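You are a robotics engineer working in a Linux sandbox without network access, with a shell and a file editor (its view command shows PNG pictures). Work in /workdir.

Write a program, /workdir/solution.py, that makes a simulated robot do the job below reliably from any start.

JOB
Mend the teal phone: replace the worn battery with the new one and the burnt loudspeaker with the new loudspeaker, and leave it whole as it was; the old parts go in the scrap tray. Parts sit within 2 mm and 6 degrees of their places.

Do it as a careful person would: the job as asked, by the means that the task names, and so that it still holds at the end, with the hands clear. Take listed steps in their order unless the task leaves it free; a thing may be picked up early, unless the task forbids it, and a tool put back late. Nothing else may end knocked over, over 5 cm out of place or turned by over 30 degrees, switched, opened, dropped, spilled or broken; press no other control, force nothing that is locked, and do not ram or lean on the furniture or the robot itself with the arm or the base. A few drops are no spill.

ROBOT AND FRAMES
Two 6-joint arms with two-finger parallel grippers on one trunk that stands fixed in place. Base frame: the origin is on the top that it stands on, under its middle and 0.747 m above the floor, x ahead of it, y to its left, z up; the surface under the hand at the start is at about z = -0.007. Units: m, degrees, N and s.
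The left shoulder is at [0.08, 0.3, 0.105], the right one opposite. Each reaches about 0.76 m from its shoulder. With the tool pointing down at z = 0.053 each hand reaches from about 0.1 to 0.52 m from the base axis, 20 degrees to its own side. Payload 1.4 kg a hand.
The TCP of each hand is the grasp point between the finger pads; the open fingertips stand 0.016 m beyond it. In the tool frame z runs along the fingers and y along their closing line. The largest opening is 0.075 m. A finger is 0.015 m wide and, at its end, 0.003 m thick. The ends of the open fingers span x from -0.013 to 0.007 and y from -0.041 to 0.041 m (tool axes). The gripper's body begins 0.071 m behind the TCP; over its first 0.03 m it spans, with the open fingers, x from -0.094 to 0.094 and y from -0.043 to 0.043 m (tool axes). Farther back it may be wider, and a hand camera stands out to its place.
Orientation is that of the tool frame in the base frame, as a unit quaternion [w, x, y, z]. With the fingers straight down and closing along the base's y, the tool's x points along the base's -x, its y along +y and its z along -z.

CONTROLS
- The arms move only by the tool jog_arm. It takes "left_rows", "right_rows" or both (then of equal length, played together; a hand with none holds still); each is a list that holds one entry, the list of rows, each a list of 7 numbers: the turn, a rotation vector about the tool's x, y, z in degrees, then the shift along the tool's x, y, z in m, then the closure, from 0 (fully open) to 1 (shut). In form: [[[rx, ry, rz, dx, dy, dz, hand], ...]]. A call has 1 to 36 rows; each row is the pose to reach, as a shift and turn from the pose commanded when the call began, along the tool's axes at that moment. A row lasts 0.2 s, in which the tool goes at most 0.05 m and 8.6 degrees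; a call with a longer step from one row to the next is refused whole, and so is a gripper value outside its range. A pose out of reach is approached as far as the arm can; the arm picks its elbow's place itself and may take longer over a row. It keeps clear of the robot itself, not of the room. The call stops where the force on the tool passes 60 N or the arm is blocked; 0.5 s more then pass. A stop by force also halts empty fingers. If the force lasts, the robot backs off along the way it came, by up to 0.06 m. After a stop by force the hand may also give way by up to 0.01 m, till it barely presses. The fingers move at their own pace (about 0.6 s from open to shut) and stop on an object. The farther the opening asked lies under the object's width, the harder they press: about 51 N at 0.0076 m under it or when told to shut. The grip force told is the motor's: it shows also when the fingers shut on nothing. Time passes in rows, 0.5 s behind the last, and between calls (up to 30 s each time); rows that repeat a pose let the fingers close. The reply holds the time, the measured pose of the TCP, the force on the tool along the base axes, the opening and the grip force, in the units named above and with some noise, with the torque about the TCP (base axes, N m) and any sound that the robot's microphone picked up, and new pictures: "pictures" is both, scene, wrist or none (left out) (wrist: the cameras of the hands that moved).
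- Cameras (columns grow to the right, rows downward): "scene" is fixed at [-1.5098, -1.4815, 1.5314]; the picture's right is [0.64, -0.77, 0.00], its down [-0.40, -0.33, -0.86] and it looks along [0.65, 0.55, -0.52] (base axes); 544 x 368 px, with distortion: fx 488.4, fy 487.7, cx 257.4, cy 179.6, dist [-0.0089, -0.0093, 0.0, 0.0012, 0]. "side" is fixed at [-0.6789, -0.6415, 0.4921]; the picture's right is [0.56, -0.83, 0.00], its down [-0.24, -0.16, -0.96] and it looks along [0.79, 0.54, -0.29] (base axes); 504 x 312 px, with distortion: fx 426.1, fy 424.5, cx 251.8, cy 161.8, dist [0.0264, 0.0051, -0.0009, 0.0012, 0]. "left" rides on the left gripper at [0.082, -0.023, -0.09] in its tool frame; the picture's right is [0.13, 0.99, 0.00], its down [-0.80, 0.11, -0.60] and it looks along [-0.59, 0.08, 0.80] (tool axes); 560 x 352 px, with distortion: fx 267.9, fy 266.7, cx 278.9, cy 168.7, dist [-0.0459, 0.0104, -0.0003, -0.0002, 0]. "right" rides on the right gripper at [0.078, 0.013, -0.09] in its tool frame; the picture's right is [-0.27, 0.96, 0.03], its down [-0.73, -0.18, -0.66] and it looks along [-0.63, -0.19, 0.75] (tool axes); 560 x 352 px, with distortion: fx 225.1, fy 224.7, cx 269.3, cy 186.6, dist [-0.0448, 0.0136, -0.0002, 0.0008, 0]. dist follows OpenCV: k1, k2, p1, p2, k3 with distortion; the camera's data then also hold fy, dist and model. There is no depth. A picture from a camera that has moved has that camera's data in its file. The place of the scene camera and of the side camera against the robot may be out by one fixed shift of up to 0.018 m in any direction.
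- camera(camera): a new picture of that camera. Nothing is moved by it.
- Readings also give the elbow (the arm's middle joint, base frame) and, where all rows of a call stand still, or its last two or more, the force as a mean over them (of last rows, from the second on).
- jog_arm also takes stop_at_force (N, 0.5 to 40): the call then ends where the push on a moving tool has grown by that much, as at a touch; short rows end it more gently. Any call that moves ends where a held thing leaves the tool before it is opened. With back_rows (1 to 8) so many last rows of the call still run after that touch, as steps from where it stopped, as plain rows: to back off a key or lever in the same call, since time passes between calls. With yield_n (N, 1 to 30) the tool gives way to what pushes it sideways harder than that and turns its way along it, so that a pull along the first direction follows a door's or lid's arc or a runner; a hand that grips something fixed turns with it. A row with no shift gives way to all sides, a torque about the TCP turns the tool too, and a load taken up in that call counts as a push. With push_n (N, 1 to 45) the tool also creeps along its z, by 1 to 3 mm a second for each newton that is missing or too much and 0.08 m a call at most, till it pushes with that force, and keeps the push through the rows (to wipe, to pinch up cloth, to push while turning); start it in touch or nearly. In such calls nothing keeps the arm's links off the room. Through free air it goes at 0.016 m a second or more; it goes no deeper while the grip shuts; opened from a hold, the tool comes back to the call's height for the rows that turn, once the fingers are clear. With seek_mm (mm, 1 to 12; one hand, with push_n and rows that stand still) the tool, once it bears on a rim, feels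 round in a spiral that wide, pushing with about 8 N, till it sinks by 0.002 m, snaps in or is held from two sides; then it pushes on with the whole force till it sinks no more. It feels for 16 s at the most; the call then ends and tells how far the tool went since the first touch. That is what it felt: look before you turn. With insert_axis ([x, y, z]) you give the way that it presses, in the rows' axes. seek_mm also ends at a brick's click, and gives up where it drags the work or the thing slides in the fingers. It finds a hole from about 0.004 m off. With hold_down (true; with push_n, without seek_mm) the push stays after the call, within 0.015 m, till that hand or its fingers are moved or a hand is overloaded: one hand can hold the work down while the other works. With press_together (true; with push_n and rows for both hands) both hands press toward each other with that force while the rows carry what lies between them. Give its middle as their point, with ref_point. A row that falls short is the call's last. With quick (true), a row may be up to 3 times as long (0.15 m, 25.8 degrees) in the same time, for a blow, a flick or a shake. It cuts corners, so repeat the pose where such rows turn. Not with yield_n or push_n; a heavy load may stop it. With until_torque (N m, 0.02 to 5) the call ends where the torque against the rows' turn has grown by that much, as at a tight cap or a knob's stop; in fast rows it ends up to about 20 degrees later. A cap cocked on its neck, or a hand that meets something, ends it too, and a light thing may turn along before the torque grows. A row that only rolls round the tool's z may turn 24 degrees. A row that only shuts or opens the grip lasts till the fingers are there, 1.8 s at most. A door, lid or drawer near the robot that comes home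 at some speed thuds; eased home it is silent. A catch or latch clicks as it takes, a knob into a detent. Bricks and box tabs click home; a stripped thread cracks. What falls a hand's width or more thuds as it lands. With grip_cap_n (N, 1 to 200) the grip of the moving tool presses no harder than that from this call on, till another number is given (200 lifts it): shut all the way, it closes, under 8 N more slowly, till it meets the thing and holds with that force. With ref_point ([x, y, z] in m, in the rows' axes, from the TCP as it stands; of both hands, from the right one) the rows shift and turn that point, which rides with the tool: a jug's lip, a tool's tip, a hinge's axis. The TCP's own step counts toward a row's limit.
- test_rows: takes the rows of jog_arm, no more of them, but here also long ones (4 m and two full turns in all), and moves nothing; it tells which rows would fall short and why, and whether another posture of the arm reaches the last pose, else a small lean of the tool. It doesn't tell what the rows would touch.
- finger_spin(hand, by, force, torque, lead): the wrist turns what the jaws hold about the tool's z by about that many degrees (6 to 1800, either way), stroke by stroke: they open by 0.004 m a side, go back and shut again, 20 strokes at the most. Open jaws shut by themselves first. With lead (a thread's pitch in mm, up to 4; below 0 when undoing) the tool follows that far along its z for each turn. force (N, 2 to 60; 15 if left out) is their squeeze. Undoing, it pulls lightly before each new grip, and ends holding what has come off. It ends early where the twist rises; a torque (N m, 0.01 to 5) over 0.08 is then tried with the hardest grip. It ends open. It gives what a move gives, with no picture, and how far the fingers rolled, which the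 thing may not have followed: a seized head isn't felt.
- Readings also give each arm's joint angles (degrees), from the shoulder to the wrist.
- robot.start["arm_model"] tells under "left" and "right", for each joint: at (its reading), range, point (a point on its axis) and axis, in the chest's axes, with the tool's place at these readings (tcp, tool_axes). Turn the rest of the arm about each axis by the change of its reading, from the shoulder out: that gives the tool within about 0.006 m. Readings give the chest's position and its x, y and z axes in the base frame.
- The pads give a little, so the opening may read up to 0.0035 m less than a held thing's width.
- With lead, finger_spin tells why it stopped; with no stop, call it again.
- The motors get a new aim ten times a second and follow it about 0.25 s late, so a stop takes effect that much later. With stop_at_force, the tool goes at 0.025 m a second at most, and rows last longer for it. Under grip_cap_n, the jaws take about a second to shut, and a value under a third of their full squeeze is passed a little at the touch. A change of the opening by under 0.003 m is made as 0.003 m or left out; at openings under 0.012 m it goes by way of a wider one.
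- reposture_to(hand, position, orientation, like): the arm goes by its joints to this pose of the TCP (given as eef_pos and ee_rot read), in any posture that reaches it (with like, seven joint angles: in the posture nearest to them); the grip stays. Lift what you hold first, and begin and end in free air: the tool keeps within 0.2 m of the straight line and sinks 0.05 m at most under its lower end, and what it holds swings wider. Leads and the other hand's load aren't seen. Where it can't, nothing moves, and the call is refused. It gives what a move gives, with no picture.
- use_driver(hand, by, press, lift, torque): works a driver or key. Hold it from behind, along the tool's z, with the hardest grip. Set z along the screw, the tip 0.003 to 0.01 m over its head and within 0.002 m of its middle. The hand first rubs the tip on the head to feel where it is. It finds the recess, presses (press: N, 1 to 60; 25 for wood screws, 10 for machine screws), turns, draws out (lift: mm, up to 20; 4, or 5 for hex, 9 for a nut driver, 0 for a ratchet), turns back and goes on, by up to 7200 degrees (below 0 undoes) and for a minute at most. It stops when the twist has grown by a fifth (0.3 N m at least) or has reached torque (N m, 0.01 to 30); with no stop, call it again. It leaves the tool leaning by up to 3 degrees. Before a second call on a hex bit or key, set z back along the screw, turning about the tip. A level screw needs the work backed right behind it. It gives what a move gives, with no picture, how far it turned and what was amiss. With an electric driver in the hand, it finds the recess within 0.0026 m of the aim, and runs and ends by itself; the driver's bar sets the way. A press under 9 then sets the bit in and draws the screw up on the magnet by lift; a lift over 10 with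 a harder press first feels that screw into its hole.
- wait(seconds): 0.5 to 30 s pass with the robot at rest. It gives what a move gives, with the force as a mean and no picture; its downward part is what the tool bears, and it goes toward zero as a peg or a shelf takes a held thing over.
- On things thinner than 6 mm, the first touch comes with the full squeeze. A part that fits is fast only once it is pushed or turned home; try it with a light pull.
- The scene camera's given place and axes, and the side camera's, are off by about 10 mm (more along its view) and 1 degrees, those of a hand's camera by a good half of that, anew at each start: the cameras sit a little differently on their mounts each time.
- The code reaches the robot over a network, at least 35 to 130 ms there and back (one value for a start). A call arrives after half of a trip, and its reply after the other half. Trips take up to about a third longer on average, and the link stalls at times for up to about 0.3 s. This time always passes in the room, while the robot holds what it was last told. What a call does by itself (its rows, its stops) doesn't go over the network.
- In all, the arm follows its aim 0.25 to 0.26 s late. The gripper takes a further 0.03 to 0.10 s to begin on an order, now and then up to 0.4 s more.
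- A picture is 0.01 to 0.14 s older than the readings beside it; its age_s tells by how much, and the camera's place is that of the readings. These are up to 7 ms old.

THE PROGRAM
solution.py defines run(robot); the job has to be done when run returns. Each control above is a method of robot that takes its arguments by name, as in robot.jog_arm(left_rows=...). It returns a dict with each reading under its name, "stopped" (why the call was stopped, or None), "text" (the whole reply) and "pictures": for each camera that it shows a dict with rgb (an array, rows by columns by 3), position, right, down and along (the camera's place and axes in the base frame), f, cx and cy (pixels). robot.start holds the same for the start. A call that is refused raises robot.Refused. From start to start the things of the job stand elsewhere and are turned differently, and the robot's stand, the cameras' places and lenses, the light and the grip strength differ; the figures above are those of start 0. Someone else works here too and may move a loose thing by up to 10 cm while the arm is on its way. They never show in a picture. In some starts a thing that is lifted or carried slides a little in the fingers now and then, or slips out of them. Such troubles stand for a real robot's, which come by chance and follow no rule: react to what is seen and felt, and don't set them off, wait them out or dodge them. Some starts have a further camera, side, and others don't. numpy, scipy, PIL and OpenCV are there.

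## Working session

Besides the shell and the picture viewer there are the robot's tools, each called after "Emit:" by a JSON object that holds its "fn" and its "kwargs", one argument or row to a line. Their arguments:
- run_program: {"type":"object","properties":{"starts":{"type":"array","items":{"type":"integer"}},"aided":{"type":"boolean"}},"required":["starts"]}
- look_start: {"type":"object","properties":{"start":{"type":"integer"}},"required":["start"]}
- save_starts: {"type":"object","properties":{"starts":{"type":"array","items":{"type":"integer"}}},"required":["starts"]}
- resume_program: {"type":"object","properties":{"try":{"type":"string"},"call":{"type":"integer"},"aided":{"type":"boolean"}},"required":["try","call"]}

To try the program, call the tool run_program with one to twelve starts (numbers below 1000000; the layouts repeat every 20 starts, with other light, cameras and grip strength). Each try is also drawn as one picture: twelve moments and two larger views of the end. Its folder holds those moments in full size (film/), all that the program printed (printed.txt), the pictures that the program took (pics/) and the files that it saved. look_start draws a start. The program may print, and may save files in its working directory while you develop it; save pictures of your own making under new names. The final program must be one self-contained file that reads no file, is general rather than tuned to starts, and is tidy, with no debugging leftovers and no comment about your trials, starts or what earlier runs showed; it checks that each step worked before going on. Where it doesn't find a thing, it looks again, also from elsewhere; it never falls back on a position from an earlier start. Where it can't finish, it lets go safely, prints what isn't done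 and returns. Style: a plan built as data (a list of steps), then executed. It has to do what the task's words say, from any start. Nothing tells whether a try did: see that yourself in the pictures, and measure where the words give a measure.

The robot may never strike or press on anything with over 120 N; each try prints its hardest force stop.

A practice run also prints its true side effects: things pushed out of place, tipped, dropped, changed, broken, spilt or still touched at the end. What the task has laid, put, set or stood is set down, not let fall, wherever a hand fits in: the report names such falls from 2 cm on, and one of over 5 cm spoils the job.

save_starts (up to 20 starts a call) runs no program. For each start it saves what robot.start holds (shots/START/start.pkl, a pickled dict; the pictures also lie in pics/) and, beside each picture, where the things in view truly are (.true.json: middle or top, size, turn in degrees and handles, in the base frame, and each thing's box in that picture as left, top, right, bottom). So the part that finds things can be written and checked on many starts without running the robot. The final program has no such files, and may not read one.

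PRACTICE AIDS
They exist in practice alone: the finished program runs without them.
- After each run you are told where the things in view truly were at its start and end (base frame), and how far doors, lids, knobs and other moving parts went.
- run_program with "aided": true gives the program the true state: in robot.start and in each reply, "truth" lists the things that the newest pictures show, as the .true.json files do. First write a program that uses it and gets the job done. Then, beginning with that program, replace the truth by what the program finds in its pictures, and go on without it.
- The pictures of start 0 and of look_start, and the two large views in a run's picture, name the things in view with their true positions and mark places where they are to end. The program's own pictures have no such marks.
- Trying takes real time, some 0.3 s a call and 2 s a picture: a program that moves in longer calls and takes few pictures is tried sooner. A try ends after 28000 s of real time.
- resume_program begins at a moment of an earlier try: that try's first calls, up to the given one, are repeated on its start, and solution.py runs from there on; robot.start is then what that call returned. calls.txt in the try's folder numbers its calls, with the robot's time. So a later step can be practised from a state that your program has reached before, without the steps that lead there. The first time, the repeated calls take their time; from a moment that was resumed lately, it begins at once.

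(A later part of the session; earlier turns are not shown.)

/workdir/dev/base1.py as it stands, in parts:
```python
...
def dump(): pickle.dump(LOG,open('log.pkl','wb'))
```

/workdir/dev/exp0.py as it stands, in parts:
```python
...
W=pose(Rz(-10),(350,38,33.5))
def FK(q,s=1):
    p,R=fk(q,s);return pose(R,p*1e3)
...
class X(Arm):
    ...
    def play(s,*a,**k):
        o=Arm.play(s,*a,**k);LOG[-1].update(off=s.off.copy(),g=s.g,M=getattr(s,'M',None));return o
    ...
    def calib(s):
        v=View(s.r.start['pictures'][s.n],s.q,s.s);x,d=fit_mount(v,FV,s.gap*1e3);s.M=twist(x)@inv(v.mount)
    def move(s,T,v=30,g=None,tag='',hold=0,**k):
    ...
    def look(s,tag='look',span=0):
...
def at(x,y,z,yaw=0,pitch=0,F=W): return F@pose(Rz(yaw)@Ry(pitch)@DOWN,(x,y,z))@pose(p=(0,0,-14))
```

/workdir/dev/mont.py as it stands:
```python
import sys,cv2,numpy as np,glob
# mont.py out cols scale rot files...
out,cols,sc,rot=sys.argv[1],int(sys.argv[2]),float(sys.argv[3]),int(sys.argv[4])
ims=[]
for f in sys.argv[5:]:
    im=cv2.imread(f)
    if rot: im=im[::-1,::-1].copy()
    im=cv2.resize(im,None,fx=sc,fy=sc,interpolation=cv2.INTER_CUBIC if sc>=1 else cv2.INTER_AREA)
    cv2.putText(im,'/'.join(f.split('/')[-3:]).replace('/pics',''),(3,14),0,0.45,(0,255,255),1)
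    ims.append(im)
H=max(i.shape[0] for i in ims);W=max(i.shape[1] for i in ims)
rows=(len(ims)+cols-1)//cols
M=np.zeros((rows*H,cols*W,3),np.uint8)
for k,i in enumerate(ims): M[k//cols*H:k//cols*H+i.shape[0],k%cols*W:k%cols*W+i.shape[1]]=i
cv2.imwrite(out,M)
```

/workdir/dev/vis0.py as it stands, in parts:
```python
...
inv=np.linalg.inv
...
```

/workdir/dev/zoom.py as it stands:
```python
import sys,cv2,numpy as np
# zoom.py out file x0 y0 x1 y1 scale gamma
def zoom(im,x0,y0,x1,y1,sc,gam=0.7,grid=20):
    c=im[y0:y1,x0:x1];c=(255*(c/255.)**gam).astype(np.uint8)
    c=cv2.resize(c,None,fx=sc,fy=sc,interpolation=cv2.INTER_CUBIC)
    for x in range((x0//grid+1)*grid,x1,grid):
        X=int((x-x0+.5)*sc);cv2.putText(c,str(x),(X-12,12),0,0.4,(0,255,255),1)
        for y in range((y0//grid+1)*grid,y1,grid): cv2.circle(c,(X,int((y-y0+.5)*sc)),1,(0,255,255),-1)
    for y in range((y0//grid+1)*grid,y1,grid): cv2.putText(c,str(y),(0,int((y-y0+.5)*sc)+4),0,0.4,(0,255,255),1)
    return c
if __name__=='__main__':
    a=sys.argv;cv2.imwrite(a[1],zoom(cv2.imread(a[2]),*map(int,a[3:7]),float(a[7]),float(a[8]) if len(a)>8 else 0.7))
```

```bash
cd /workdir; head -12 runs/007_start0/printed.txt; ls runs/007_start0/pics/*.png | wc -l;  python3 dev/mont.py /tmp/a.png 3 1.1 1 $(ls runs/007_start0/pics/*_left.png | sed -n '2p;4,6p;14,17p;21p'); python3 dev/zoom.py /tmp/b.png $(ls runs/007_start0/pics/*_side.png | tail -1) 170 110 330 230 6
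```

```text
 left t 2.8 p [333.8  30.4 109.2] dq [-0.06 -1.97  2.14 -2.11 -1.01 -1.26] F [-4.   1.7 -1. ] gap 0.0752 0.0 
    err  -3.26  -2.31  -1.19 |   0.56  -0.57   1.14  -0.87  -0.12  -0.33
  look -13.13  -2.95  73.98   0.14   0.09  -0.59 | jump  -0.33  -0.05   1.18 0.96
 left t 4.8 p [336.9  32.7  60.8] dq [ 0.61 -1.11 -0.63  1.41  0.59  1.02] F [ 0.5 -0.1  1.3] gap 0.0752 0.0 
    err  -2.83   0.19  -3.13 |   0.20   0.29   0.37   0.14   0.05   0.68
  look -11.13   0.01  25.54   0.20   0.25   0.25 | jump   1.71   0.02  -0.33 0.96
 left t 6.5 p [344.9  29.7  54.9] dq [ 0.46 -1.41  0.62  1.12  0.45  1.23] F [-1.2  1.2  0.7] gap 0.0752 0.0 
    err   2.13  -1.78   1.31 |   0.02  -0.01  -0.38  -0.21   0.09   0.30
  look  -1.66  -1.36  19.13  -0.19   0.13   0.35 | jump   0.93  -0.14  -0.18 0.93
 left t 8.6 p [339.9  31.9  39.9] dq [-0.57  1.87 -0.73  1.17 -0.77  0.94] F [ 3.2 -2.3  0.3] gap 0.0752 0.0 
    err   0.05   1.88  -4.17 |  -0.16   0.47   0.27  -0.15   0.15  -0.01
  look  -7.66   1.49   3.13   0.52  -0.02   0.05 | jump  -2.41   0.04  -1.20 0.93
26
```

View /tmp/a.png

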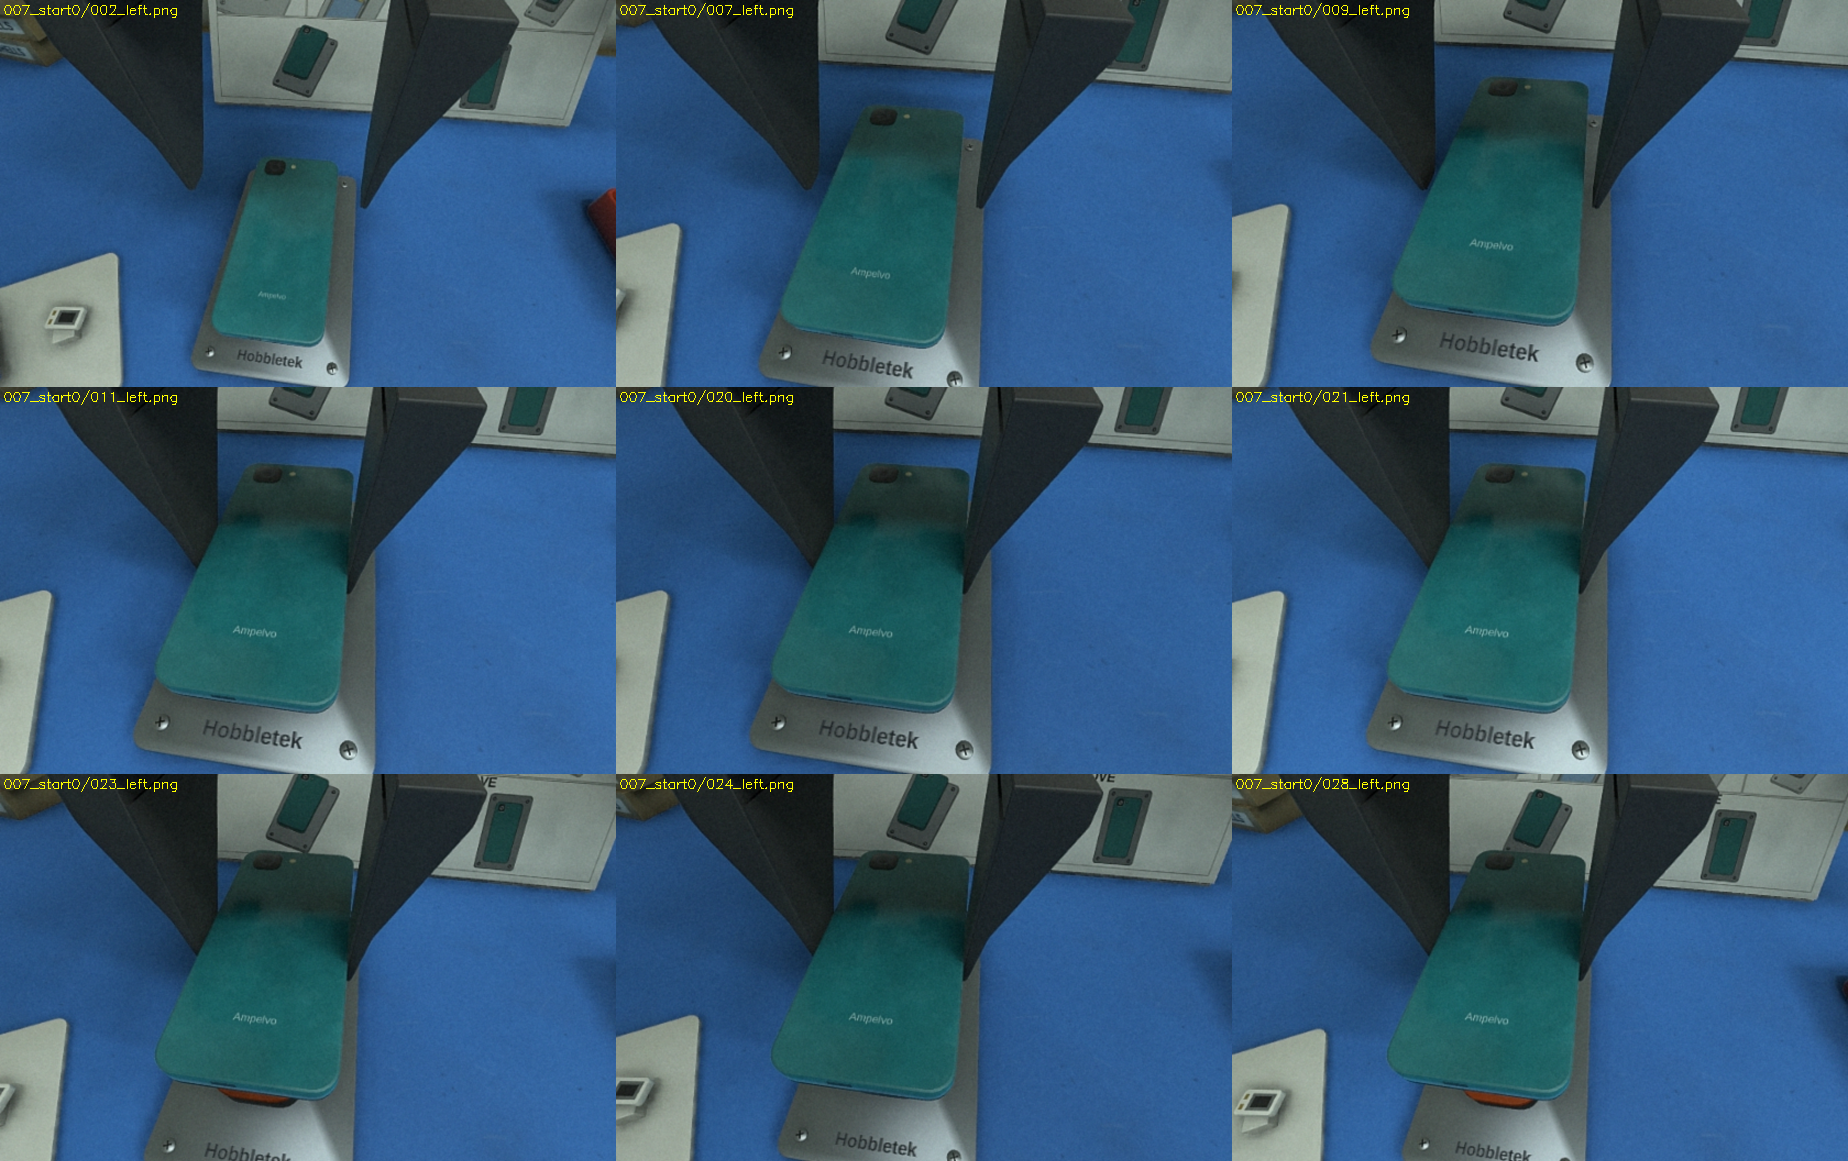

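View /tmp/b.png

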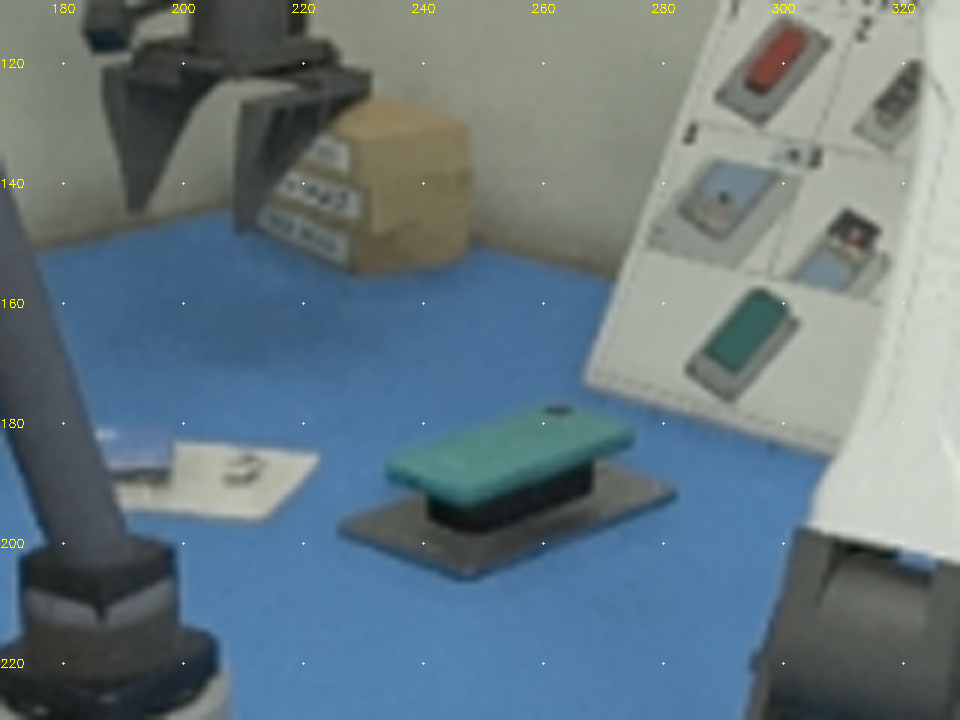

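```bash
cd /workdir/dev; cat > ../solution.py <<'E'
import sys;sys.path.insert(0,'/workdir/dev')
from exp0 import *
def run(robot):
  try:
    L=X(robot,'left');L.calib()
    L.go([0.36,0.28,0.09],DOWN,hold=3);q0=L.cq.copy();I=np.eye(6)
    def dither(c,amp,n,tag):
        L.play([c+amp*(-1)**i*(1-i/n) for i in range(n)]+[c],tag=tag)
    AM=np.array([1.2,3,-3,3,2,2])
    for j,st,n in((0,.1,20),(1,.2,22),(2,.2,22),(3,.25,16)):
        dither(q0,AM*0.8,14,'d')
        for i in range(n): L.play([L.cq+I[j]*st],tag=f's{j}')
        dither(q0,AM*0.8,14,'d')
        for i in range(n): L.play([L.cq-I[j]*st],tag=f's{j}')
    rng=np.random.default_rng(0)
    for a,n in((0.8,10),(0.8,24),(0.4,10),(0.2,10)):
        for i in range(10):
            c=q0+rng.uniform(-1,1,6)*2;L.play([(L.cq+c)/2,c],tag='m');dither(c,AM*a,n,f'D{a}_{n}')
  finally: dump()
E
cat > show.py <<'E'
import pickle,sys,glob,numpy as np
r=sorted(glob.glob('/workdir/runs/*'+(sys.argv[1] if len(sys.argv)>1 else '')+'*/log.pkl'))[-1]
L=pickle.load(open(r,'rb'));f=lambda a:' '.join('%5.2f'%x for x in a)
last=None
for e in L:
    t=e['tag']
    if t[:1]=='s' and t[1].isdigit():
        if t!=last: print('\n'+t,end=': ')
        print('%.2f'%(e['q']-e['cq'])[int(t[1])],end=' ')
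    elif t[:1]=='D': print('  ->',t,f(e['q']-e['cq']),end='')
    else: print('\n'+t.ljust(5),f(e['q']-e['cq']),end='')
    last=t
E
```

```text
(no output)
```

Emit:
{"fn": "run_program", "kwargs": {
  "starts": [0],
  "aided": true
}}

```text
start 0: the program ran to its end; ended at 337 s after 249 calls; force stops 0; side effects: none; picture: runs/008_start0/film.png
truly, at the start (base frame, m): phone frame middle [0.35, 0.038, 0.026], turned -100.0 degrees; battery middle [0.287, 0.245, 0.007], turned 127.0 degrees; back shell middle [0.35, 0.038, 0.029], turned -100.0 degrees; scrap top [0.313, -0.282, -0.003], turned -97.0 degrees; scrap tray middle [0.313, -0.282, 0.006], turned -97.0 degrees; parts rest middle [0.295, 0.216, -0.001], turned -71.0 degrees; air duster can middle [0.584, -0.496, 0.083], turned -68.0 degrees; leaflet middle [0.602, -0.088, 0.116], turned -100.0 degrees; shell carton middle [0.723, 0.417, 0.077], turned -111.0 degrees; shell carton middle [0.728, 0.421, 0.044], turned -106.0 degrees; shell carton middle [0.732, 0.424, 0.01], turned -113.0 degrees
truly, at the end (base frame, m): phone frame middle [0.35, 0.038, 0.026], turned -100.0 degrees; battery middle [0.287, 0.245, 0.007], turned 127.0 degrees; back shell middle [0.35, 0.038, 0.029], turned -100.0 degrees; scrap top [0.313, -0.282, -0.003], turned -97.0 degrees; parts rest middle [0.295, 0.216, -0.001], turned -71.0 degrees; scrap tray middle [0.313, -0.282, 0.006], turned -97.0 degrees; air duster can middle [0.584, -0.496, 0.083], turned -68.0 degrees; leaflet middle [0.602, -0.088, 0.116], turned -100.0 degrees; shell carton middle [0.723, 0.417, 0.077], turned -111.0 degrees; shell carton middle [0.728, 0.421, 0.044], turned -106.0 degrees; shell carton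 middle [0.732, 0.424, 0.01], turned -113.0 degrees
  0.08 -0.61 -0.78 -1.02 -1.11] F [ 0.9 -0.7  0.7] gap 0.0752 0.1 
D0.4_10 left t 299.3 p [353.2 276.6  83.7] dq [-0.21  0.07 -0.4  -0.67 -0.58 -0.64] F [ 1.8 -0.5  0.7] gap 0.0752 0.0 
m left t 300.3 p [356.  276.5  88.5] dq [-0.13  1.73  1.14  0.5   0.21  1.41] F [ 0.5  0.5 -1.6] gap 0.0752 0.0 
D0.2_10 left t 303.1 p [357.2 276.9  89.4] dq [-0.18  1.64  0.97  0.41  0.13  0.79] F [ 1.7  0.5 -1.6] gap 0.0752 0.0 
m left t 304.1 p [357.1 279.9  88.2] dq [ 0.46 -0.9  -0.54  0.65  1.1  -0.53] F [-0.9 -0.6  0.4] gap 0.0752 0.1 
D0.2_10 left t 306.8 p [357.  279.1  87.7] dq [ 0.47 -0.8  -0.52  0.65  0.82 -0.53] F [-0.3 -0.8  0.5] gap 0.0752 0.1 
m left t 307.8 p [350.4 276.8  85.8] dq [ 0.11  1.97 -0.91  0.79  1.06 -0.96] F [3.3 0.5 1. ] gap 0.0752 0.0 
D0.2_10 left t 310.6 p [347.8 276.   86.1] dq [ 0.05  1.44 -0.26  0.7   0.69 -0.84] F [ 2.8  0.4 -0.4] gap 0.0752 0.0 
m left t 311.6 p [357.2 271.5  89.4] dq [-0.43 -0.44  1.03  1.41 -1.08  0.99] F [-1.7 -0.1 -1.2] gap 0.0752 0.0 
D0.2_10 left t 314.4 p [359.8 272.6  89.1] dq [-0.42 -0.46  1.01  0.84 -0.7   0.62] F [-1.5  0.7 -0.5] gap 0.0752 0.1 
m left t 315.4 p [357.  275.5  86.5] dq [ 0.56 -0.51 -0.84  1.2  -0.11 -1.12] F [ 1.4 -0.6  1. ] gap 0.0752 0.0 
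D0.2_10 left t 318.2 p [356.9 276.1  84.8] dq [ 0.37 -0.52 -0.44  0.81 -0.12 -0.68] F [ 0.2 -0.2  0.6] gap 0.0752 0.1 
m left t 319.2 p [365.  282.3  92.8] dq [ 0.52  0.28  1.13 -1.36  1.15  0.52] F [-1.4 -0.4 -1. ] gap 0.0752 0.0 
D0.2_10 left t 321.9 p [363.7 282.3  93.7] dq [ 0.27  0.31  0.94 -0.84  0.7   0.62] F [-0.5  0.2 -0.8] gap 0.0752 0.0 
m left t 322.9 p [356.9 276.2  88.5] dq [-0.42  0.01 -1.1  -1.01 -1.25  0.96] F [0.3 0.2 2. ] gap 0.0752 0.1 
D0.2_10 left t 325.7 p [353.3 277.8  86.3] dq [-0.36 -0.05 -0.39 -0.94 -0.75  0.74] F [ 2.4 -0.3  0.9] gap 0.0752 0.1 
m left t 326.7 p [354.2 289.1  86.8] dq [ 0.55  1.54 -0.29 -0.37  0.74  0.52] F [ 2.  -1.4  0.4] gap 0.0752 0.0 
D0.2_10 left t 329.5 p [354.2 289.6  86.7] dq [ 0.38  1.55 -0.29 -0.37  0.63  0.51] F [ 1.9 -0.6  0.3] gap 0.0752 0.1 
m left t 330.5 p [354.5 281.3  86.3] dq [-0.53  0.59  0.37  0.13  0.58 -1.2 ] F [-0.4  0.2 -0.4] gap 0.0752 0.0 
D0.2_10 left t 333.3 p [354.5 280.3  86.5] dq [-0.42  0.57  0.35  0.15  0.57 -0.77] F [-0.3  1.  -0.4] gap 0.0752 0.1 
m left t 334.3 p [360.5 287.5  91. ] dq [ 0.38 -0.4   1.06 -1.08  0.65 -1.  ] F [-2.7  0.1 -1.6] gap 0.0752 0.1 
D0.2_10 left t 337.1 p [360.6 287.9  91.8] dq [ 0.28 -0.39  0.88 -0.89  0.64 -0.68] F [-2.3  0.  -1.5] gap 0.0752 0.1
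```

```bash
cd /workdir/dev; python3 show.py
```

```text
      -0.52  1.49 -0.88  1.27 -1.01 -1.12
d      0.06  0.94  0.10  0.57 -0.19 -0.25
s0: -0.04 -0.12 -0.22 -0.31 -0.36 -0.45 -0.55 -0.53 -0.53 -0.56 -0.56 -0.61 -0.57 -0.41 -0.51 -0.61 -0.50 -0.60 -0.70 -0.62 
d      0.09  0.95 -0.27  0.49 -0.19 -0.24
s0: 0.19 0.27 0.37 0.46 0.58 0.68 0.68 0.47 0.57 0.25 0.29 0.34 0.44 0.48 0.41 0.49 0.57 0.47 0.35 0.39 
d     -0.20  0.82  0.16  0.23 -0.02 -0.15
s1: 0.62 0.44 0.24 0.05 -0.13 -0.32 -0.52 -0.70 -0.89 -1.07 -1.28 -1.47 -1.20 -1.40 -1.48 -1.04 -1.25 -1.45 -1.27 -1.45 -1.27 -1.38 
d      0.06  0.72  0.25  0.05  0.03 -0.04
s1: 0.96 1.16 1.35 1.33 1.47 1.66 1.58 1.50 1.70 1.81 2.01 1.36 1.48 1.52 1.64 1.63 1.74 1.74 1.73 1.77 1.76 1.76 
d      0.00 -0.46  0.01  0.16  0.01 -0.06
s2: -0.11 -0.32 -0.52 -0.75 -0.81 -1.03 -1.22 -0.80 -0.93 -1.11 -0.74 -0.89 -1.09 -1.29 -0.76 -0.97 -1.13 -1.21 -1.23 -0.89 -0.84 -1.03 
d     -0.12  0.28  0.18  0.54  0.03 -0.06
s2: 0.37 0.58 0.71 0.12 0.36 0.53 0.75 0.49 0.66 0.87 0.89 0.61 0.81 0.56 0.77 0.77 0.69 0.89 0.81 0.99 0.58 0.78 
d     -0.16  0.24 -0.43  0.47  0.01 -0.04
s3: 0.23 0.00 -0.16 -0.34 -0.58 -0.83 -1.07 -1.14 -1.29 -1.16 -1.40 -1.25 -1.39 -1.25 -1.48 -1.31 
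d     -0.12  0.24 -0.01  0.56  0.02 -0.02
s3: 0.80 0.97 1.11 1.28 1.56 1.23 1.41 0.97 1.03 1.27 1.51 1.02 1.20 1.44 1.02 1.16 
m     -0.43  1.13  0.99 -0.62 -1.03 -1.19  -> D0.8_10 -0.08  0.96  0.17 -0.37 -0.32 -0.39
m     -0.07 -0.77 -0.36 -1.73 -0.36  1.18  -> D0.8_10  0.04 -0.16  0.31 -0.46 -0.25  0.55
m     -0.57  1.58 -0.55  1.16 -0.43 -1.22  -> D0.8_10 -0.23  1.01 -0.03  0.55 -0.25 -0.42
m      0.22 -0.47  0.95  0.66  0.45 -0.89  -> D0.8_10  0.20 -0.04 -0.14  0.46  0.41 -0.31
m     -0.40  0.15 -0.96 -1.35  0.36 -0.26  -> D0.8_10 -0.00  0.24 -0.06 -0.14  0.35 -0.17
m     -0.24  0.26  1.09  0.71  0.91  1.04  -> D0.8_10 -0.07  0.18  0.06  0.39  0.60  0.53
m      0.44 -1.41 -0.52  1.23  0.40  0.51  -> D0.8_10  0.23  0.02  0.06  0.53  0.32  0.37
m      0.08  1.79  1.42 -1.29  1.17 -0.67  -> D0.8_10 -0.09  0.90  0.24 -0.43  0.58 -0.43
m      0.24 -0.98 -0.67  1.31 -1.10  0.93  -> D0.8_10  0.23  0.14  0.15  0.49 -0.30  0.51
m     -0.47  1.66  1.09 -1.19  1.00  0.56  -> D0.8_10 -0.27  1.13 -0.12 -0.20  0.58  0.49
m     -0.45  0.91  0.70  0.51  0.40 -1.14  -> D0.8_24 -0.12  0.89  0.04  0.21  0.40 -0.51
m      0.37 -0.86 -0.78  1.38 -0.72 -0.72  -> D0.8_24  0.23  0.15  0.00  0.27 -0.22 -0.14
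m     -0.40  0.12 -0.51 -0.74 -0.17 -0.42  -> D0.8_24 -0.10  0.11  0.20 -0.15 -0.15 -0.33
m     -0.34  2.00 -0.92 -0.31  0.15  0.53  -> D0.8_24 -0.09  1.00 -0.04 -0.15  0.14  0.33
m      0.58 -0.04  0.21 -1.28  1.04  0.56  -> D0.8_24  0.30 -0.00  0.02 -0.34  0.47  0.37
m     -0.52 -0.87  1.19 -0.18 -1.35 -0.44  -> D0.8_24 -0.07  0.27 -0.17 -0.09 -0.31 -0.27
m      0.29  0.23 -0.77  0.13  0.78  1.14  -> D0.8_24  0.17  0.26  0.06  0.06  0.41  0.33
m     -0.36  0.46  0.85  1.01  0.51 -1.24  -> D0.8_24 -0.13  0.46  0.15  0.32  0.31 -0.33
m      0.31  1.20 -0.98  1.28 -0.53  1.15  -> D0.8_24  0.12  0.81  0.24  0.37 -0.20  0.43
m     -0.44  1.69 -1.02  0.33 -0.66  0.34  -> D0.8_24 -0.17  0.79  0.36  0.00 -0.24  0.25
m      0.59  1.12  0.21 -1.38  0.98 -0.39  -> D0.4_10  0.33  1.10  0.23 -0.77  0.59 -0.34
m     -0.47  1.56  1.40  0.18 -0.54 -1.06  -> D0.4_10 -0.36  1.35  0.52  0.15 -0.47 -0.64
m     -0.17  0.02 -0.04 -0.39 -1.24 -0.93  -> D0.4_10 -0.22  0.04 -0.06 -0.30 -0.60 -0.53
m     -0.57  0.75 -1.11 -0.90 -0.71  0.98  -> D0.4_10 -0.35  0.72 -0.61 -0.68 -0.59  0.81
m      0.23 -1.21  1.06 -0.89  0.94 -1.08  -> D0.4_10  0.26 -0.77  0.66 -0.69  0.72 -0.79
m      0.44  1.30  0.39 -0.02  1.01 -0.35  -> D0.4_10  0.31  1.32  0.38  0.06  0.70 -0.36
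m     -0.49  2.03 -0.96  1.36  0.28  0.76  -> D0.4_10 -0.39  1.49 -0.49  0.82  0.26  0.65
m      0.43 -1.20  0.08 -0.14  0.73 -0.80  -> D0.4_10  0.33 -0.49  0.06 -0.09  0.60 -0.59
m     -0.38  1.28  1.60 -1.70  0.51  1.35  -> D0.4_10 -0.24  1.26  0.61 -0.88  0.51  0.73
m     -0.26  0.08 -0.61 -0.78 -1.02 -1.11  -> D0.4_10 -0.21  0.07 -0.40 -0.67 -0.58 -0.64
m     -0.13  1.73  1.14  0.50  0.21  1.41  -> D0.2_10 -0.18  1.64  0.97  0.41  0.13  0.79
m      0.46 -0.90 -0.54  0.65  1.10 -0.53  -> D0.2_10  0.47 -0.80 -0.52  0.65  0.82 -0.53
m      0.11  1.97 -0.91  0.79  1.06 -0.96  -> D0.2_10  0.05  1.44 -0.26  0.70  0.69 -0.84
m     -0.43 -0.44  1.03  1.41 -1.08  0.99  -> D0.2_10 -0.42 -0.46  1.01  0.84 -0.70  0.62
m      0.56 -0.51 -0.84  1.20 -0.11 -1.12  -> D0.2_10  0.37 -0.52 -0.44  0.81 -0.12 -0.68
m      0.52  0.28  1.13 -1.36  1.15  0.52  -> D0.2_10  0.27  0.31  0.94 -0.84  0.70  0.62
m     -0.42  0.01 -1.10 -1.01 -1.25  0.96  -> D0.2_10 -0.36 -0.05 -0.39 -0.94 -0.75  0.74
m      0.55  1.54 -0.29 -0.37  0.74  0.52  -> D0.2_10  0.38  1.55 -0.29 -0.37  0.63  0.51
m     -0.53  0.59  0.37  0.13  0.58 -1.20  -> D0.2_10 -0.42  0.57  0.35  0.15  0.57 -0.77
m      0.38 -0.40  1.06 -1.08  0.65 -1.00  -> D0.2_10  0.28 -0.39  0.88 -0.89  0.64 -0.68
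```

```bash
cd /workdir/dev; cat > ../solution.py <<'E'
import sys;sys.path.insert(0,'/workdir/dev')
from exp0 import *
def run(robot):
  try:
    L=X(robot,'left');L.calib()
    L.move(at(-10,0,60));L.look(span=15)
    L.move(at(-10,0,25),10);L.look()
    q0=L.q.copy()
    AM=np.array([1.2,3,-3,3,2,2])
    st=np.array([0.05,0.08,-0.08,0.1,0.1,0.1])
    for a in(0.6,1.0,1.4):
        c=q0.copy()
        for sg,n in((1,10),(-1,14)):
            for i in range(n):
                c=c+sg*st*(4 if i==0 else 1)
                L.play([c+AM*a*k for k in(1,-1,1,-1,1,-1,.7,-.4,0)],tag=f'a{a}',quick=True);L.look()
  finally: dump()
E
cat > show2.py <<'E'
import pickle,sys,glob
from exp0 import *
r=sorted(glob.glob('/workdir/runs/*'+(sys.argv[1] if len(sys.argv)>1 else '')+'*/log.pkl'))[-1]
L=pickle.load(open(r,'rb'));f=lambda a:' '.join('%5.2f'%x for x in a)
pl=None
for e,n in zip(L,L[1:]):
    if e['tag'][:1]=='a':
        T=W@inv(n['A'])@n['M'];p=T[:3,3];pc=FK(e['cq'])[:3,3];pr=FK(e['q'])[:3,3]
        if pl is not None: print(e['tag'],e['o']['time_s'],f(e['q']-e['cq']),'|',f(pc-pl[1]),'|',f(pr-pl[2]),'|',f(p-pl[0]))
        pl=p,pc,pr
E
```

```text
(no output)
```

Emit:
{"fn": "run_program", "kwargs": {
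  "starts": [0],
  "aided": true
}}

```text
start 0: the program ran to its end; ended at 185 s after 148 calls; force stops 0; side effects: none; picture: runs/009_start0/film.png
truly, at the start (base frame, m): phone frame middle [0.35, 0.038, 0.026], turned -100.0 degrees; battery middle [0.287, 0.245, 0.007], turned 127.0 degrees; back shell middle [0.35, 0.038, 0.029], turned -100.0 degrees; scrap top [0.313, -0.282, -0.003], turned -97.0 degrees; scrap tray middle [0.313, -0.282, 0.006], turned -97.0 degrees; parts rest middle [0.295, 0.216, -0.001], turned -71.0 degrees; air duster can middle [0.584, -0.496, 0.083], turned -68.0 degrees; leaflet middle [0.602, -0.088, 0.116], turned -100.0 degrees; shell carton middle [0.723, 0.417, 0.077], turned -111.0 degrees; shell carton middle [0.728, 0.421, 0.044], turned -106.0 degrees; shell carton middle [0.732, 0.424, 0.01], turned -113.0 degrees
truly, at the end (base frame, m): phone frame middle [0.35, 0.038, 0.026], turned -100.0 degrees; battery middle [0.287, 0.245, 0.007], turned 127.0 degrees; loudspeaker middle [0.309, 0.18, 0.007], turned 87.0 degrees; back shell middle [0.35, 0.038, 0.029], turned -100.0 degrees; scrap top [0.313, -0.282, -0.003], turned -97.0 degrees; scrap tray middle [0.313, -0.282, 0.006], turned -97.0 degrees; parts rest middle [0.295, 0.216, -0.001], turned -71.0 degrees; air duster can middle [0.584, -0.496, 0.083], turned -68.0 degrees; leaflet middle [0.602, -0.088, 0.116], turned -100.0 degrees
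0.31  0.03 -0.  ] F [0.5 0.2 0.5] gap 0.0752 0.0 
  look -12.37   0.46  29.77   1.47   1.12   0.51 | jump   0.99   1.41   0.12 0.96
a1.4 left t 157.1 p [337.4  32.4  67.8] dq [-0.14  0.26 -0.24  0.    0.   -0.19] F [-1.   0.7 -0.9] gap 0.0752 0.1 
  look -10.78   0.18  32.17   1.13   0.97   0.38 | jump  -1.15  -1.27   0.28 0.89
a1.4 left t 159.6 p [335.7  32.8  66.7] dq [-0.    0.05  0.4  -0.27  0.02 -0.1 ] F [-0.4  0.3  0.1] gap 0.0752 0.2 
  look -11.74   0.91  30.88   1.11   1.00   0.42 | jump   0.95   1.01  -0.25 0.9
a1.4 left t 162.1 p [335.5  32.7  66.7] dq [ 0.04  0.03  0.48 -0.33 -0.01 -0.1 ] F [ 0.1  0.  -0.8] gap 0.0752 0.1 
  look -11.64   1.39  30.64   1.08   1.02   0.48 | jump   0.41   0.75  -0.18 0.87
a1.4 left t 164.6 p [335.9  32.1  67.3] dq [ 0.08  0.07  0.31 -0.28  0.02 -0.01] F [-1.2  0.8 -0.3] gap 0.0752 0.1 
  look -11.66   0.34  31.45   0.86   0.95   0.34 | jump  -0.53  -0.41   0.24 0.91
a1.4 left t 167.1 p [336.3  32.   67.5] dq [ 0.08  0.23  0.06 -0.1   0.05  0.08] F [0.  0.6 1. ] gap 0.0752 0.1 
  look -11.59   0.08  31.52   0.78   1.01   0.30 | jump  -0.17  -0.24  -0.17 0.9
a1.4 left t 169.6 p [336.2  32.5  66.3] dq [ 0.03  0.26  0.36 -0.29  0.02  0.08] F [-1.  -0.6  0.5] gap 0.0752 0.0 
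  look -11.99   0.28  30.54   0.72   1.02   0.29 | jump  -0.48  -0.31   0.24 0.92
a1.4 left t 172.0 p [337.   32.4  66.1] dq [-0.05  0.47  0.11 -0.21 -0.07  0.  ] F [-0.3  0.  -1. ] gap 0.0752 0.0 
  look -11.02   0.46  30.25   0.56   1.10   0.28 | jump   0.07  -0.04  -0.10 0.89
a1.4 left t 174.5 p [336.3  32.5  68.1] dq [ 0.    0.15  0.21 -0.1  -0.1   0.11] F [-0.4 -1.2 -0.3] gap 0.0752 0.1 
  look -11.69   0.44  32.21   0.23   0.97   0.26 | jump   0.18   0.12   0.02 0.95
a1.4 left t 177.2 p [335.9  32.7  67.1] dq [ 0.04 -0.11  0.86 -0.63 -0.08  0.1 ] F [0.7 0.1 0. ] gap 0.0752 0.0 
  look -12.08   0.67  31.46   0.01   0.80   0.23 | jump  -0.25   0.43   0.27 0.94
a1.4 left t 179.7 p [336.3  33.7  67.2] dq [-0.1   0.13  0.56 -0.21 -0.12  0.  ] F [ 0.4  0.1 -1.5] gap 0.0752 0.0 
  look -12.17   1.39  31.40   0.08   1.10   0.15 | jump  -0.23  -0.83  -0.25 0.96
a1.4 left t 182.2 p [336.6  32.8  68. ] dq [-0.01  0.08  0.47 -0.3  -0.12  0.02] F [ 0.  -0.3 -0.3] gap 0.0752 0.0 
  look -11.28   0.84  32.00  -0.14   0.90   0.09 | jump   0.53   0.50  -0.08 0.94
a1.4 left t 184.7 p [335.3  33.   66.6] dq [ 0.19  0.17  0.71 -0.31  0.08  0.07] F [-0.3  0.9 -1.4] gap 0.0752 0.1 
  look -12.40   0.83  30.73   0.06   0.96  -0.05 | jump   0.52   0.36   0.10 0.93
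```

```bash
cd /workdir/dev; python3 show2.py
```

```text
a0.6 9.6 -0.06 -0.34  0.13 -0.40 -0.25 -0.31 | -0.14 -0.02 -0.19 |  0.72 -0.05  1.24 |  0.20  0.11  1.30
a0.6 12.1 -0.11 -0.39  0.19 -0.41 -0.27 -0.40 | -0.14 -0.02 -0.19 | -0.09  0.38 -0.10 |  0.11  0.21 -0.06
a0.6 14.6 -0.17 -0.49  0.25 -0.41 -0.27 -0.40 | -0.14 -0.02 -0.19 | -0.02  0.40  0.25 | -0.17  0.51  0.23
a0.6 17.1 -0.12 -0.39  0.18 -0.31 -0.39 -0.41 | -0.14 -0.02 -0.19 | -0.73 -0.45 -0.42 |  0.05  0.23 -0.33
a0.6 19.5 -0.25 -0.42  0.19 -0.39 -0.28 -0.49 | -0.14 -0.02 -0.19 |  0.92  0.67 -0.15 | -0.13 -0.20 -0.09
a0.6 22.0 -0.12 -0.47  0.22 -0.38 -0.19 -0.46 | -0.14 -0.02 -0.19 | -0.72 -0.37 -0.05 |  0.21  0.39  0.11
a0.6 24.5 -0.16 -0.39  0.03 -0.29 -0.32 -0.56 | -0.14 -0.02 -0.19 |  0.18 -0.27  0.18 |  0.19 -0.10  0.05
a0.6 27.0 -0.10 -0.50  0.18 -0.40 -0.19 -0.49 | -0.14 -0.02 -0.19 | -0.34 -0.00 -0.24 | -0.15 -0.09 -0.24
a0.6 29.5 -0.20 -0.58  0.26 -0.41 -0.27 -0.40 | -0.14 -0.02 -0.19 | -0.04  0.43  0.03 | -0.05  0.05  0.07
a0.6 32.0  0.04 -0.25  0.24 -0.12  0.10  0.01 |  0.57  0.09  0.75 | -0.95  0.26 -1.27 | -1.19  0.96 -1.30
a0.6 34.5 -0.03 -0.18  0.18 -0.00  0.21 -0.00 |  0.14  0.02  0.19 |  0.52  0.80 -0.00 |  0.02  0.00 -0.03
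a0.6 37.0 -0.11 -0.09  0.41  0.03  0.24  0.10 |  0.14  0.02  0.19 | -0.36  1.20 -1.25 | -0.82  0.69 -1.38
a0.6 39.5  0.00 -0.01  0.13  0.02  0.33  0.22 |  0.14  0.02  0.19 |  0.70 -1.22  0.71 |  0.61 -0.53  0.69
a0.6 42.0  0.02  0.07  0.18  0.18  0.40  0.27 |  0.14  0.02  0.19 | -0.54  0.67 -0.45 | -0.43  0.10 -0.46
a0.6 44.5  0.05  0.16 -0.14  0.20  0.39  0.30 |  0.14  0.02  0.19 |  0.95 -1.01  0.87 |  0.64 -0.84  1.04
a0.6 47.0  0.05  0.23  0.34  0.08  0.34  0.38 |  0.14  0.03  0.19 | -1.25  0.97 -2.13 | -1.13  0.70 -2.35
a0.6 49.5  0.09  0.32  0.20  0.10  0.43  0.47 |  0.14  0.03  0.19 |  0.47 -0.38  0.13 |  0.16 -0.13 -0.04
a0.6 52.0  0.11  0.38  0.17  0.17  0.41  0.50 |  0.14  0.03  0.19 | -0.11 -0.02 -0.04 | -0.13 -0.17  0.01
a0.6 54.5  0.17  0.46  0.31  0.21  0.40  0.50 |  0.14  0.03  0.19 | -0.85  0.27 -0.84 | -0.64  0.24 -0.89
a0.6 57.0  0.20  0.54  0.24  0.19  0.42  0.53 |  0.14  0.03  0.19 |  0.33 -0.31 -0.06 |  0.26 -0.39 -0.12
a0.6 59.5  0.20  0.62  0.25  0.10  0.41  0.51 |  0.14  0.03  0.19 |  0.31 -0.15 -0.43 |  0.40 -0.03 -0.37
a0.6 62.1  0.23  0.68  0.36  0.11  0.43  0.49 |  0.14  0.03  0.19 | -0.36  0.28 -0.57 | -0.29  0.03 -0.58
a0.6 64.6  0.26  0.75  0.27  0.08  0.43  0.59 |  0.14  0.03  0.19 |  0.32 -0.47  0.06 | -0.02 -0.31 -0.21
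a1.0 67.1 -0.04  0.23  0.36 -0.20 -0.08 -0.12 | -1.15 -0.21 -1.53 |  0.28 -0.09  1.48 |  1.00 -0.02  2.12
a1.0 69.6 -0.03  0.11  0.73 -0.19  0.04 -0.09 | -0.14 -0.02 -0.19 | -1.27  1.26 -0.87 | -1.06  1.23 -1.01
a1.0 72.1  0.09  0.19  0.33 -0.08  0.14 -0.00 | -0.14 -0.02 -0.19 |  0.48 -1.29  0.84 |  0.25 -1.17  0.70
a1.0 74.6 -0.00  0.20  0.68 -0.23  0.03 -0.08 | -0.14 -0.02 -0.19 | -0.65  0.82 -1.57 | -0.38  0.54 -1.67
a1.0 77.0 -0.05  0.23  0.87 -0.40  0.01 -0.11 | -0.14 -0.02 -0.19 | -0.06  0.31 -1.24 | -0.17  0.48 -1.27
a1.0 79.5 -0.01  0.16  0.87 -0.37  0.02 -0.11 | -0.14 -0.02 -0.19 | -0.38 -0.15  0.29 |  0.12  0.08  0.44
a1.0 82.0 -0.10  0.07  0.52 -0.20  0.04 -0.13 | -0.14 -0.02 -0.19 |  1.02 -0.13  1.80 |  0.61 -0.45  1.94
a1.0 84.5 -0.03  0.05  0.49 -0.09  0.01 -0.12 | -0.14 -0.02 -0.19 | -0.76 -0.27  0.13 | -0.23  0.51  0.19
a1.0 87.0 -0.02  0.23  0.30  0.01  0.02 -0.09 | -0.14 -0.02 -0.19 |  0.07 -0.21 -0.61 | -0.24 -0.54 -0.48
a1.0 89.5 -0.06  0.21  0.34 -0.13  0.01 -0.13 | -0.14 -0.02 -0.19 |  0.37 -0.12 -0.22 |  0.34 -0.20 -0.17
a1.0 92.0  0.04  0.44  0.43 -0.21  0.21  0.11 |  0.57  0.09  0.75 |  0.25  0.03 -1.21 |  0.06 -0.43 -1.60
a1.0 94.6  0.02  0.51  0.37 -0.09  0.18  0.12 |  0.14  0.02  0.19 | -0.02  0.21  0.08 | -0.36 -0.00 -0.03
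a1.0 97.1 -0.02  0.52  0.37 -0.12  0.23  0.03 |  0.14  0.02  0.19 |  0.52  0.30  0.05 |  0.47  0.27 -0.06
a1.0 99.6  0.05  0.53  0.45 -0.12  0.13  0.13 |  0.14  0.02  0.19 | -0.66 -0.32 -0.11 | -0.54 -0.25 -0.10
a1.0 102.2  0.08  0.55  0.32 -0.09  0.21  0.18 |  0.14  0.02  0.19 |  0.48 -0.29  0.46 |  0.46 -0.25  0.45
a1.0 104.7  0.08  0.49 -0.07 -0.00  0.13  0.20 |  0.14  0.02  0.19 |  1.12 -1.09  2.19 |  1.26 -0.81  2.28
a1.0 107.2 -0.00  0.45  0.46 -0.14  0.08  0.19 |  0.14  0.03  0.19 | -0.94  1.46 -1.59 | -1.37  1.37 -1.50
a1.0 109.7  0.05  0.48  0.46 -0.30  0.04  0.29 |  0.14  0.03  0.19 |  0.30 -0.79 -0.13 |  0.55 -0.57 -0.32
a1.0 112.2  0.01  0.49  0.00 -0.11  0.02  0.20 |  0.14  0.03  0.19 |  1.24 -0.60  1.98 |  1.25 -0.59  1.93
a1.0 114.7  0.02  0.54 -0.17  0.11  0.09  0.11 |  0.14  0.03  0.19 |  0.15  0.30  0.67 |  0.14  0.02  0.67
a1.0 117.2  0.03  0.48  0.32 -0.11  0.12  0.30 |  0.14  0.03  0.19 | -0.86  0.74 -1.44 | -1.05  0.71 -1.51
a1.0 119.7  0.10  0.43 -0.13  0.20  0.10  0.20 |  0.14  0.03  0.19 |  0.37 -0.81  2.37 |  0.38 -0.42  2.38
a1.0 122.2  0.03  0.46  0.56 -0.13  0.10  0.08 |  0.14  0.03  0.19 | -0.88  1.61 -2.81 | -0.65  1.61 -2.58
a1.0 124.7  0.01  0.45  0.82 -0.29  0.12  0.20 |  0.14  0.03  0.19 | -0.10  0.41 -0.81 | -0.39  0.27 -0.96
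a1.4 127.1 -0.02  0.04  0.05 -0.12 -0.02 -0.11 | -1.15 -0.21 -1.53 |  1.10 -2.09  4.16 |  1.56 -2.20  4.34
a1.4 129.6 -0.09  0.14 -0.07  0.00 -0.01 -0.01 | -0.14 -0.02 -0.19 |  0.19  0.27 -0.27 |  0.63  0.64  0.01
a1.4 132.1  0.01  0.16  0.53 -0.26 -0.03  0.01 | -0.14 -0.02 -0.19 | -1.90  0.45 -2.73 | -2.33  0.14 -3.15
a1.4 134.6  0.03  0.05  0.57 -0.40  0.04  0.06 | -0.14 -0.02 -0.19 |  0.27 -0.27  0.19 |  0.45 -0.35  0.33
a1.4 137.1  0.01  0.28  0.18  0.04  0.03  0.01 | -0.14 -0.02 -0.19 | -0.25  0.25  0.10 | -0.29  0.37  0.05
a1.4 139.6 -0.04  0.06  0.87 -0.58 -0.07 -0.08 | -0.14 -0.02 -0.19 | -0.38  0.29 -1.73 | -0.15  0.50 -1.81
a1.4 142.1 -0.16  0.13  0.70 -0.40 -0.11 -0.27 | -0.14 -0.02 -0.19 |  0.32  0.66  0.13 | -0.09  0.28  0.45
a1.4 144.6  0.00  0.03  0.09 -0.03 -0.07 -0.11 | -0.14 -0.02 -0.19 |  0.15 -1.70  2.97 |  0.45 -0.79  2.99
a1.4 147.1  0.10  0.36 -0.23  0.10 -0.03 -0.03 | -0.14 -0.02 -0.19 | -0.01 -0.85 -0.97 |  0.60 -1.41 -1.09
a1.4 149.6  0.05  0.31 -0.01 -0.07 -0.01 -0.08 | -0.14 -0.02 -0.19 | -0.11  0.43 -0.87 | -0.56  0.58 -0.71
a1.4 152.1 -0.16  0.35 -0.06 -0.10 -0.01 -0.30 |  0.57  0.09  0.75 |  1.88  1.06  0.71 |  1.38  0.45  0.31
a1.4 154.6  0.08  0.13  0.45 -0.31  0.03 -0.00 |  0.14  0.02  0.19 | -1.93 -0.40 -0.50 | -1.23  0.32 -0.39
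a1.4 157.1 -0.14  0.26 -0.24  0.00  0.00 -0.19 |  0.14  0.02  0.19 |  2.48  0.02  2.15 |  1.52 -0.56  2.40
a1.4 159.6 -0.00  0.05  0.40 -0.27  0.02 -0.10 |  0.14  0.02  0.19 | -1.71  0.36 -1.04 | -0.82  0.89 -1.29
a1.4 162.1  0.04  0.03  0.48 -0.33 -0.01 -0.10 |  0.14  0.02  0.19 | -0.18 -0.16 -0.04 |  0.18  0.45 -0.25
a1.4 164.6  0.08  0.07  0.31 -0.28  0.02 -0.01 |  0.14  0.02  0.19 |  0.43 -0.56  0.60 | -0.20 -1.02  0.81
a1.4 167.1  0.08  0.23  0.06 -0.10  0.05  0.08 |  0.14  0.03  0.19 |  0.33 -0.14  0.23 |  0.02 -0.28  0.07
a1.4 169.6  0.03  0.26  0.36 -0.29  0.02  0.08 |  0.14  0.03  0.19 | -0.09  0.58 -1.20 | -0.35  0.27 -0.98
a1.4 172.0 -0.05  0.47  0.11 -0.21 -0.07  0.00 |  0.14  0.03  0.19 |  0.85 -0.15 -0.17 |  0.99  0.01 -0.29
a1.4 174.5  0.00  0.15  0.21 -0.10 -0.10  0.11 |  0.14  0.03  0.19 | -0.68  0.07  1.93 | -0.67  0.10  1.96
a1.4 177.2  0.04 -0.11  0.86 -0.63 -0.08  0.10 |  0.14  0.03  0.19 | -0.40  0.25 -0.94 | -0.34  0.30 -0.75
a1.4 179.7 -0.10  0.13  0.56 -0.21 -0.12  0.00 |  0.14  0.03  0.19 |  0.30  1.02  0.09 |  0.04  0.72 -0.06
a1.4 182.2 -0.01  0.08  0.47 -0.30 -0.12  0.02 |  0.14  0.03  0.19 |  0.36 -0.94  0.75 |  0.78 -0.69  0.61
a1.4 184.7  0.19  0.17  0.71 -0.31  0.08  0.07 |  0.14  0.03  0.19 | -1.31  0.22 -1.42 | -1.11  0.19 -1.27
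```

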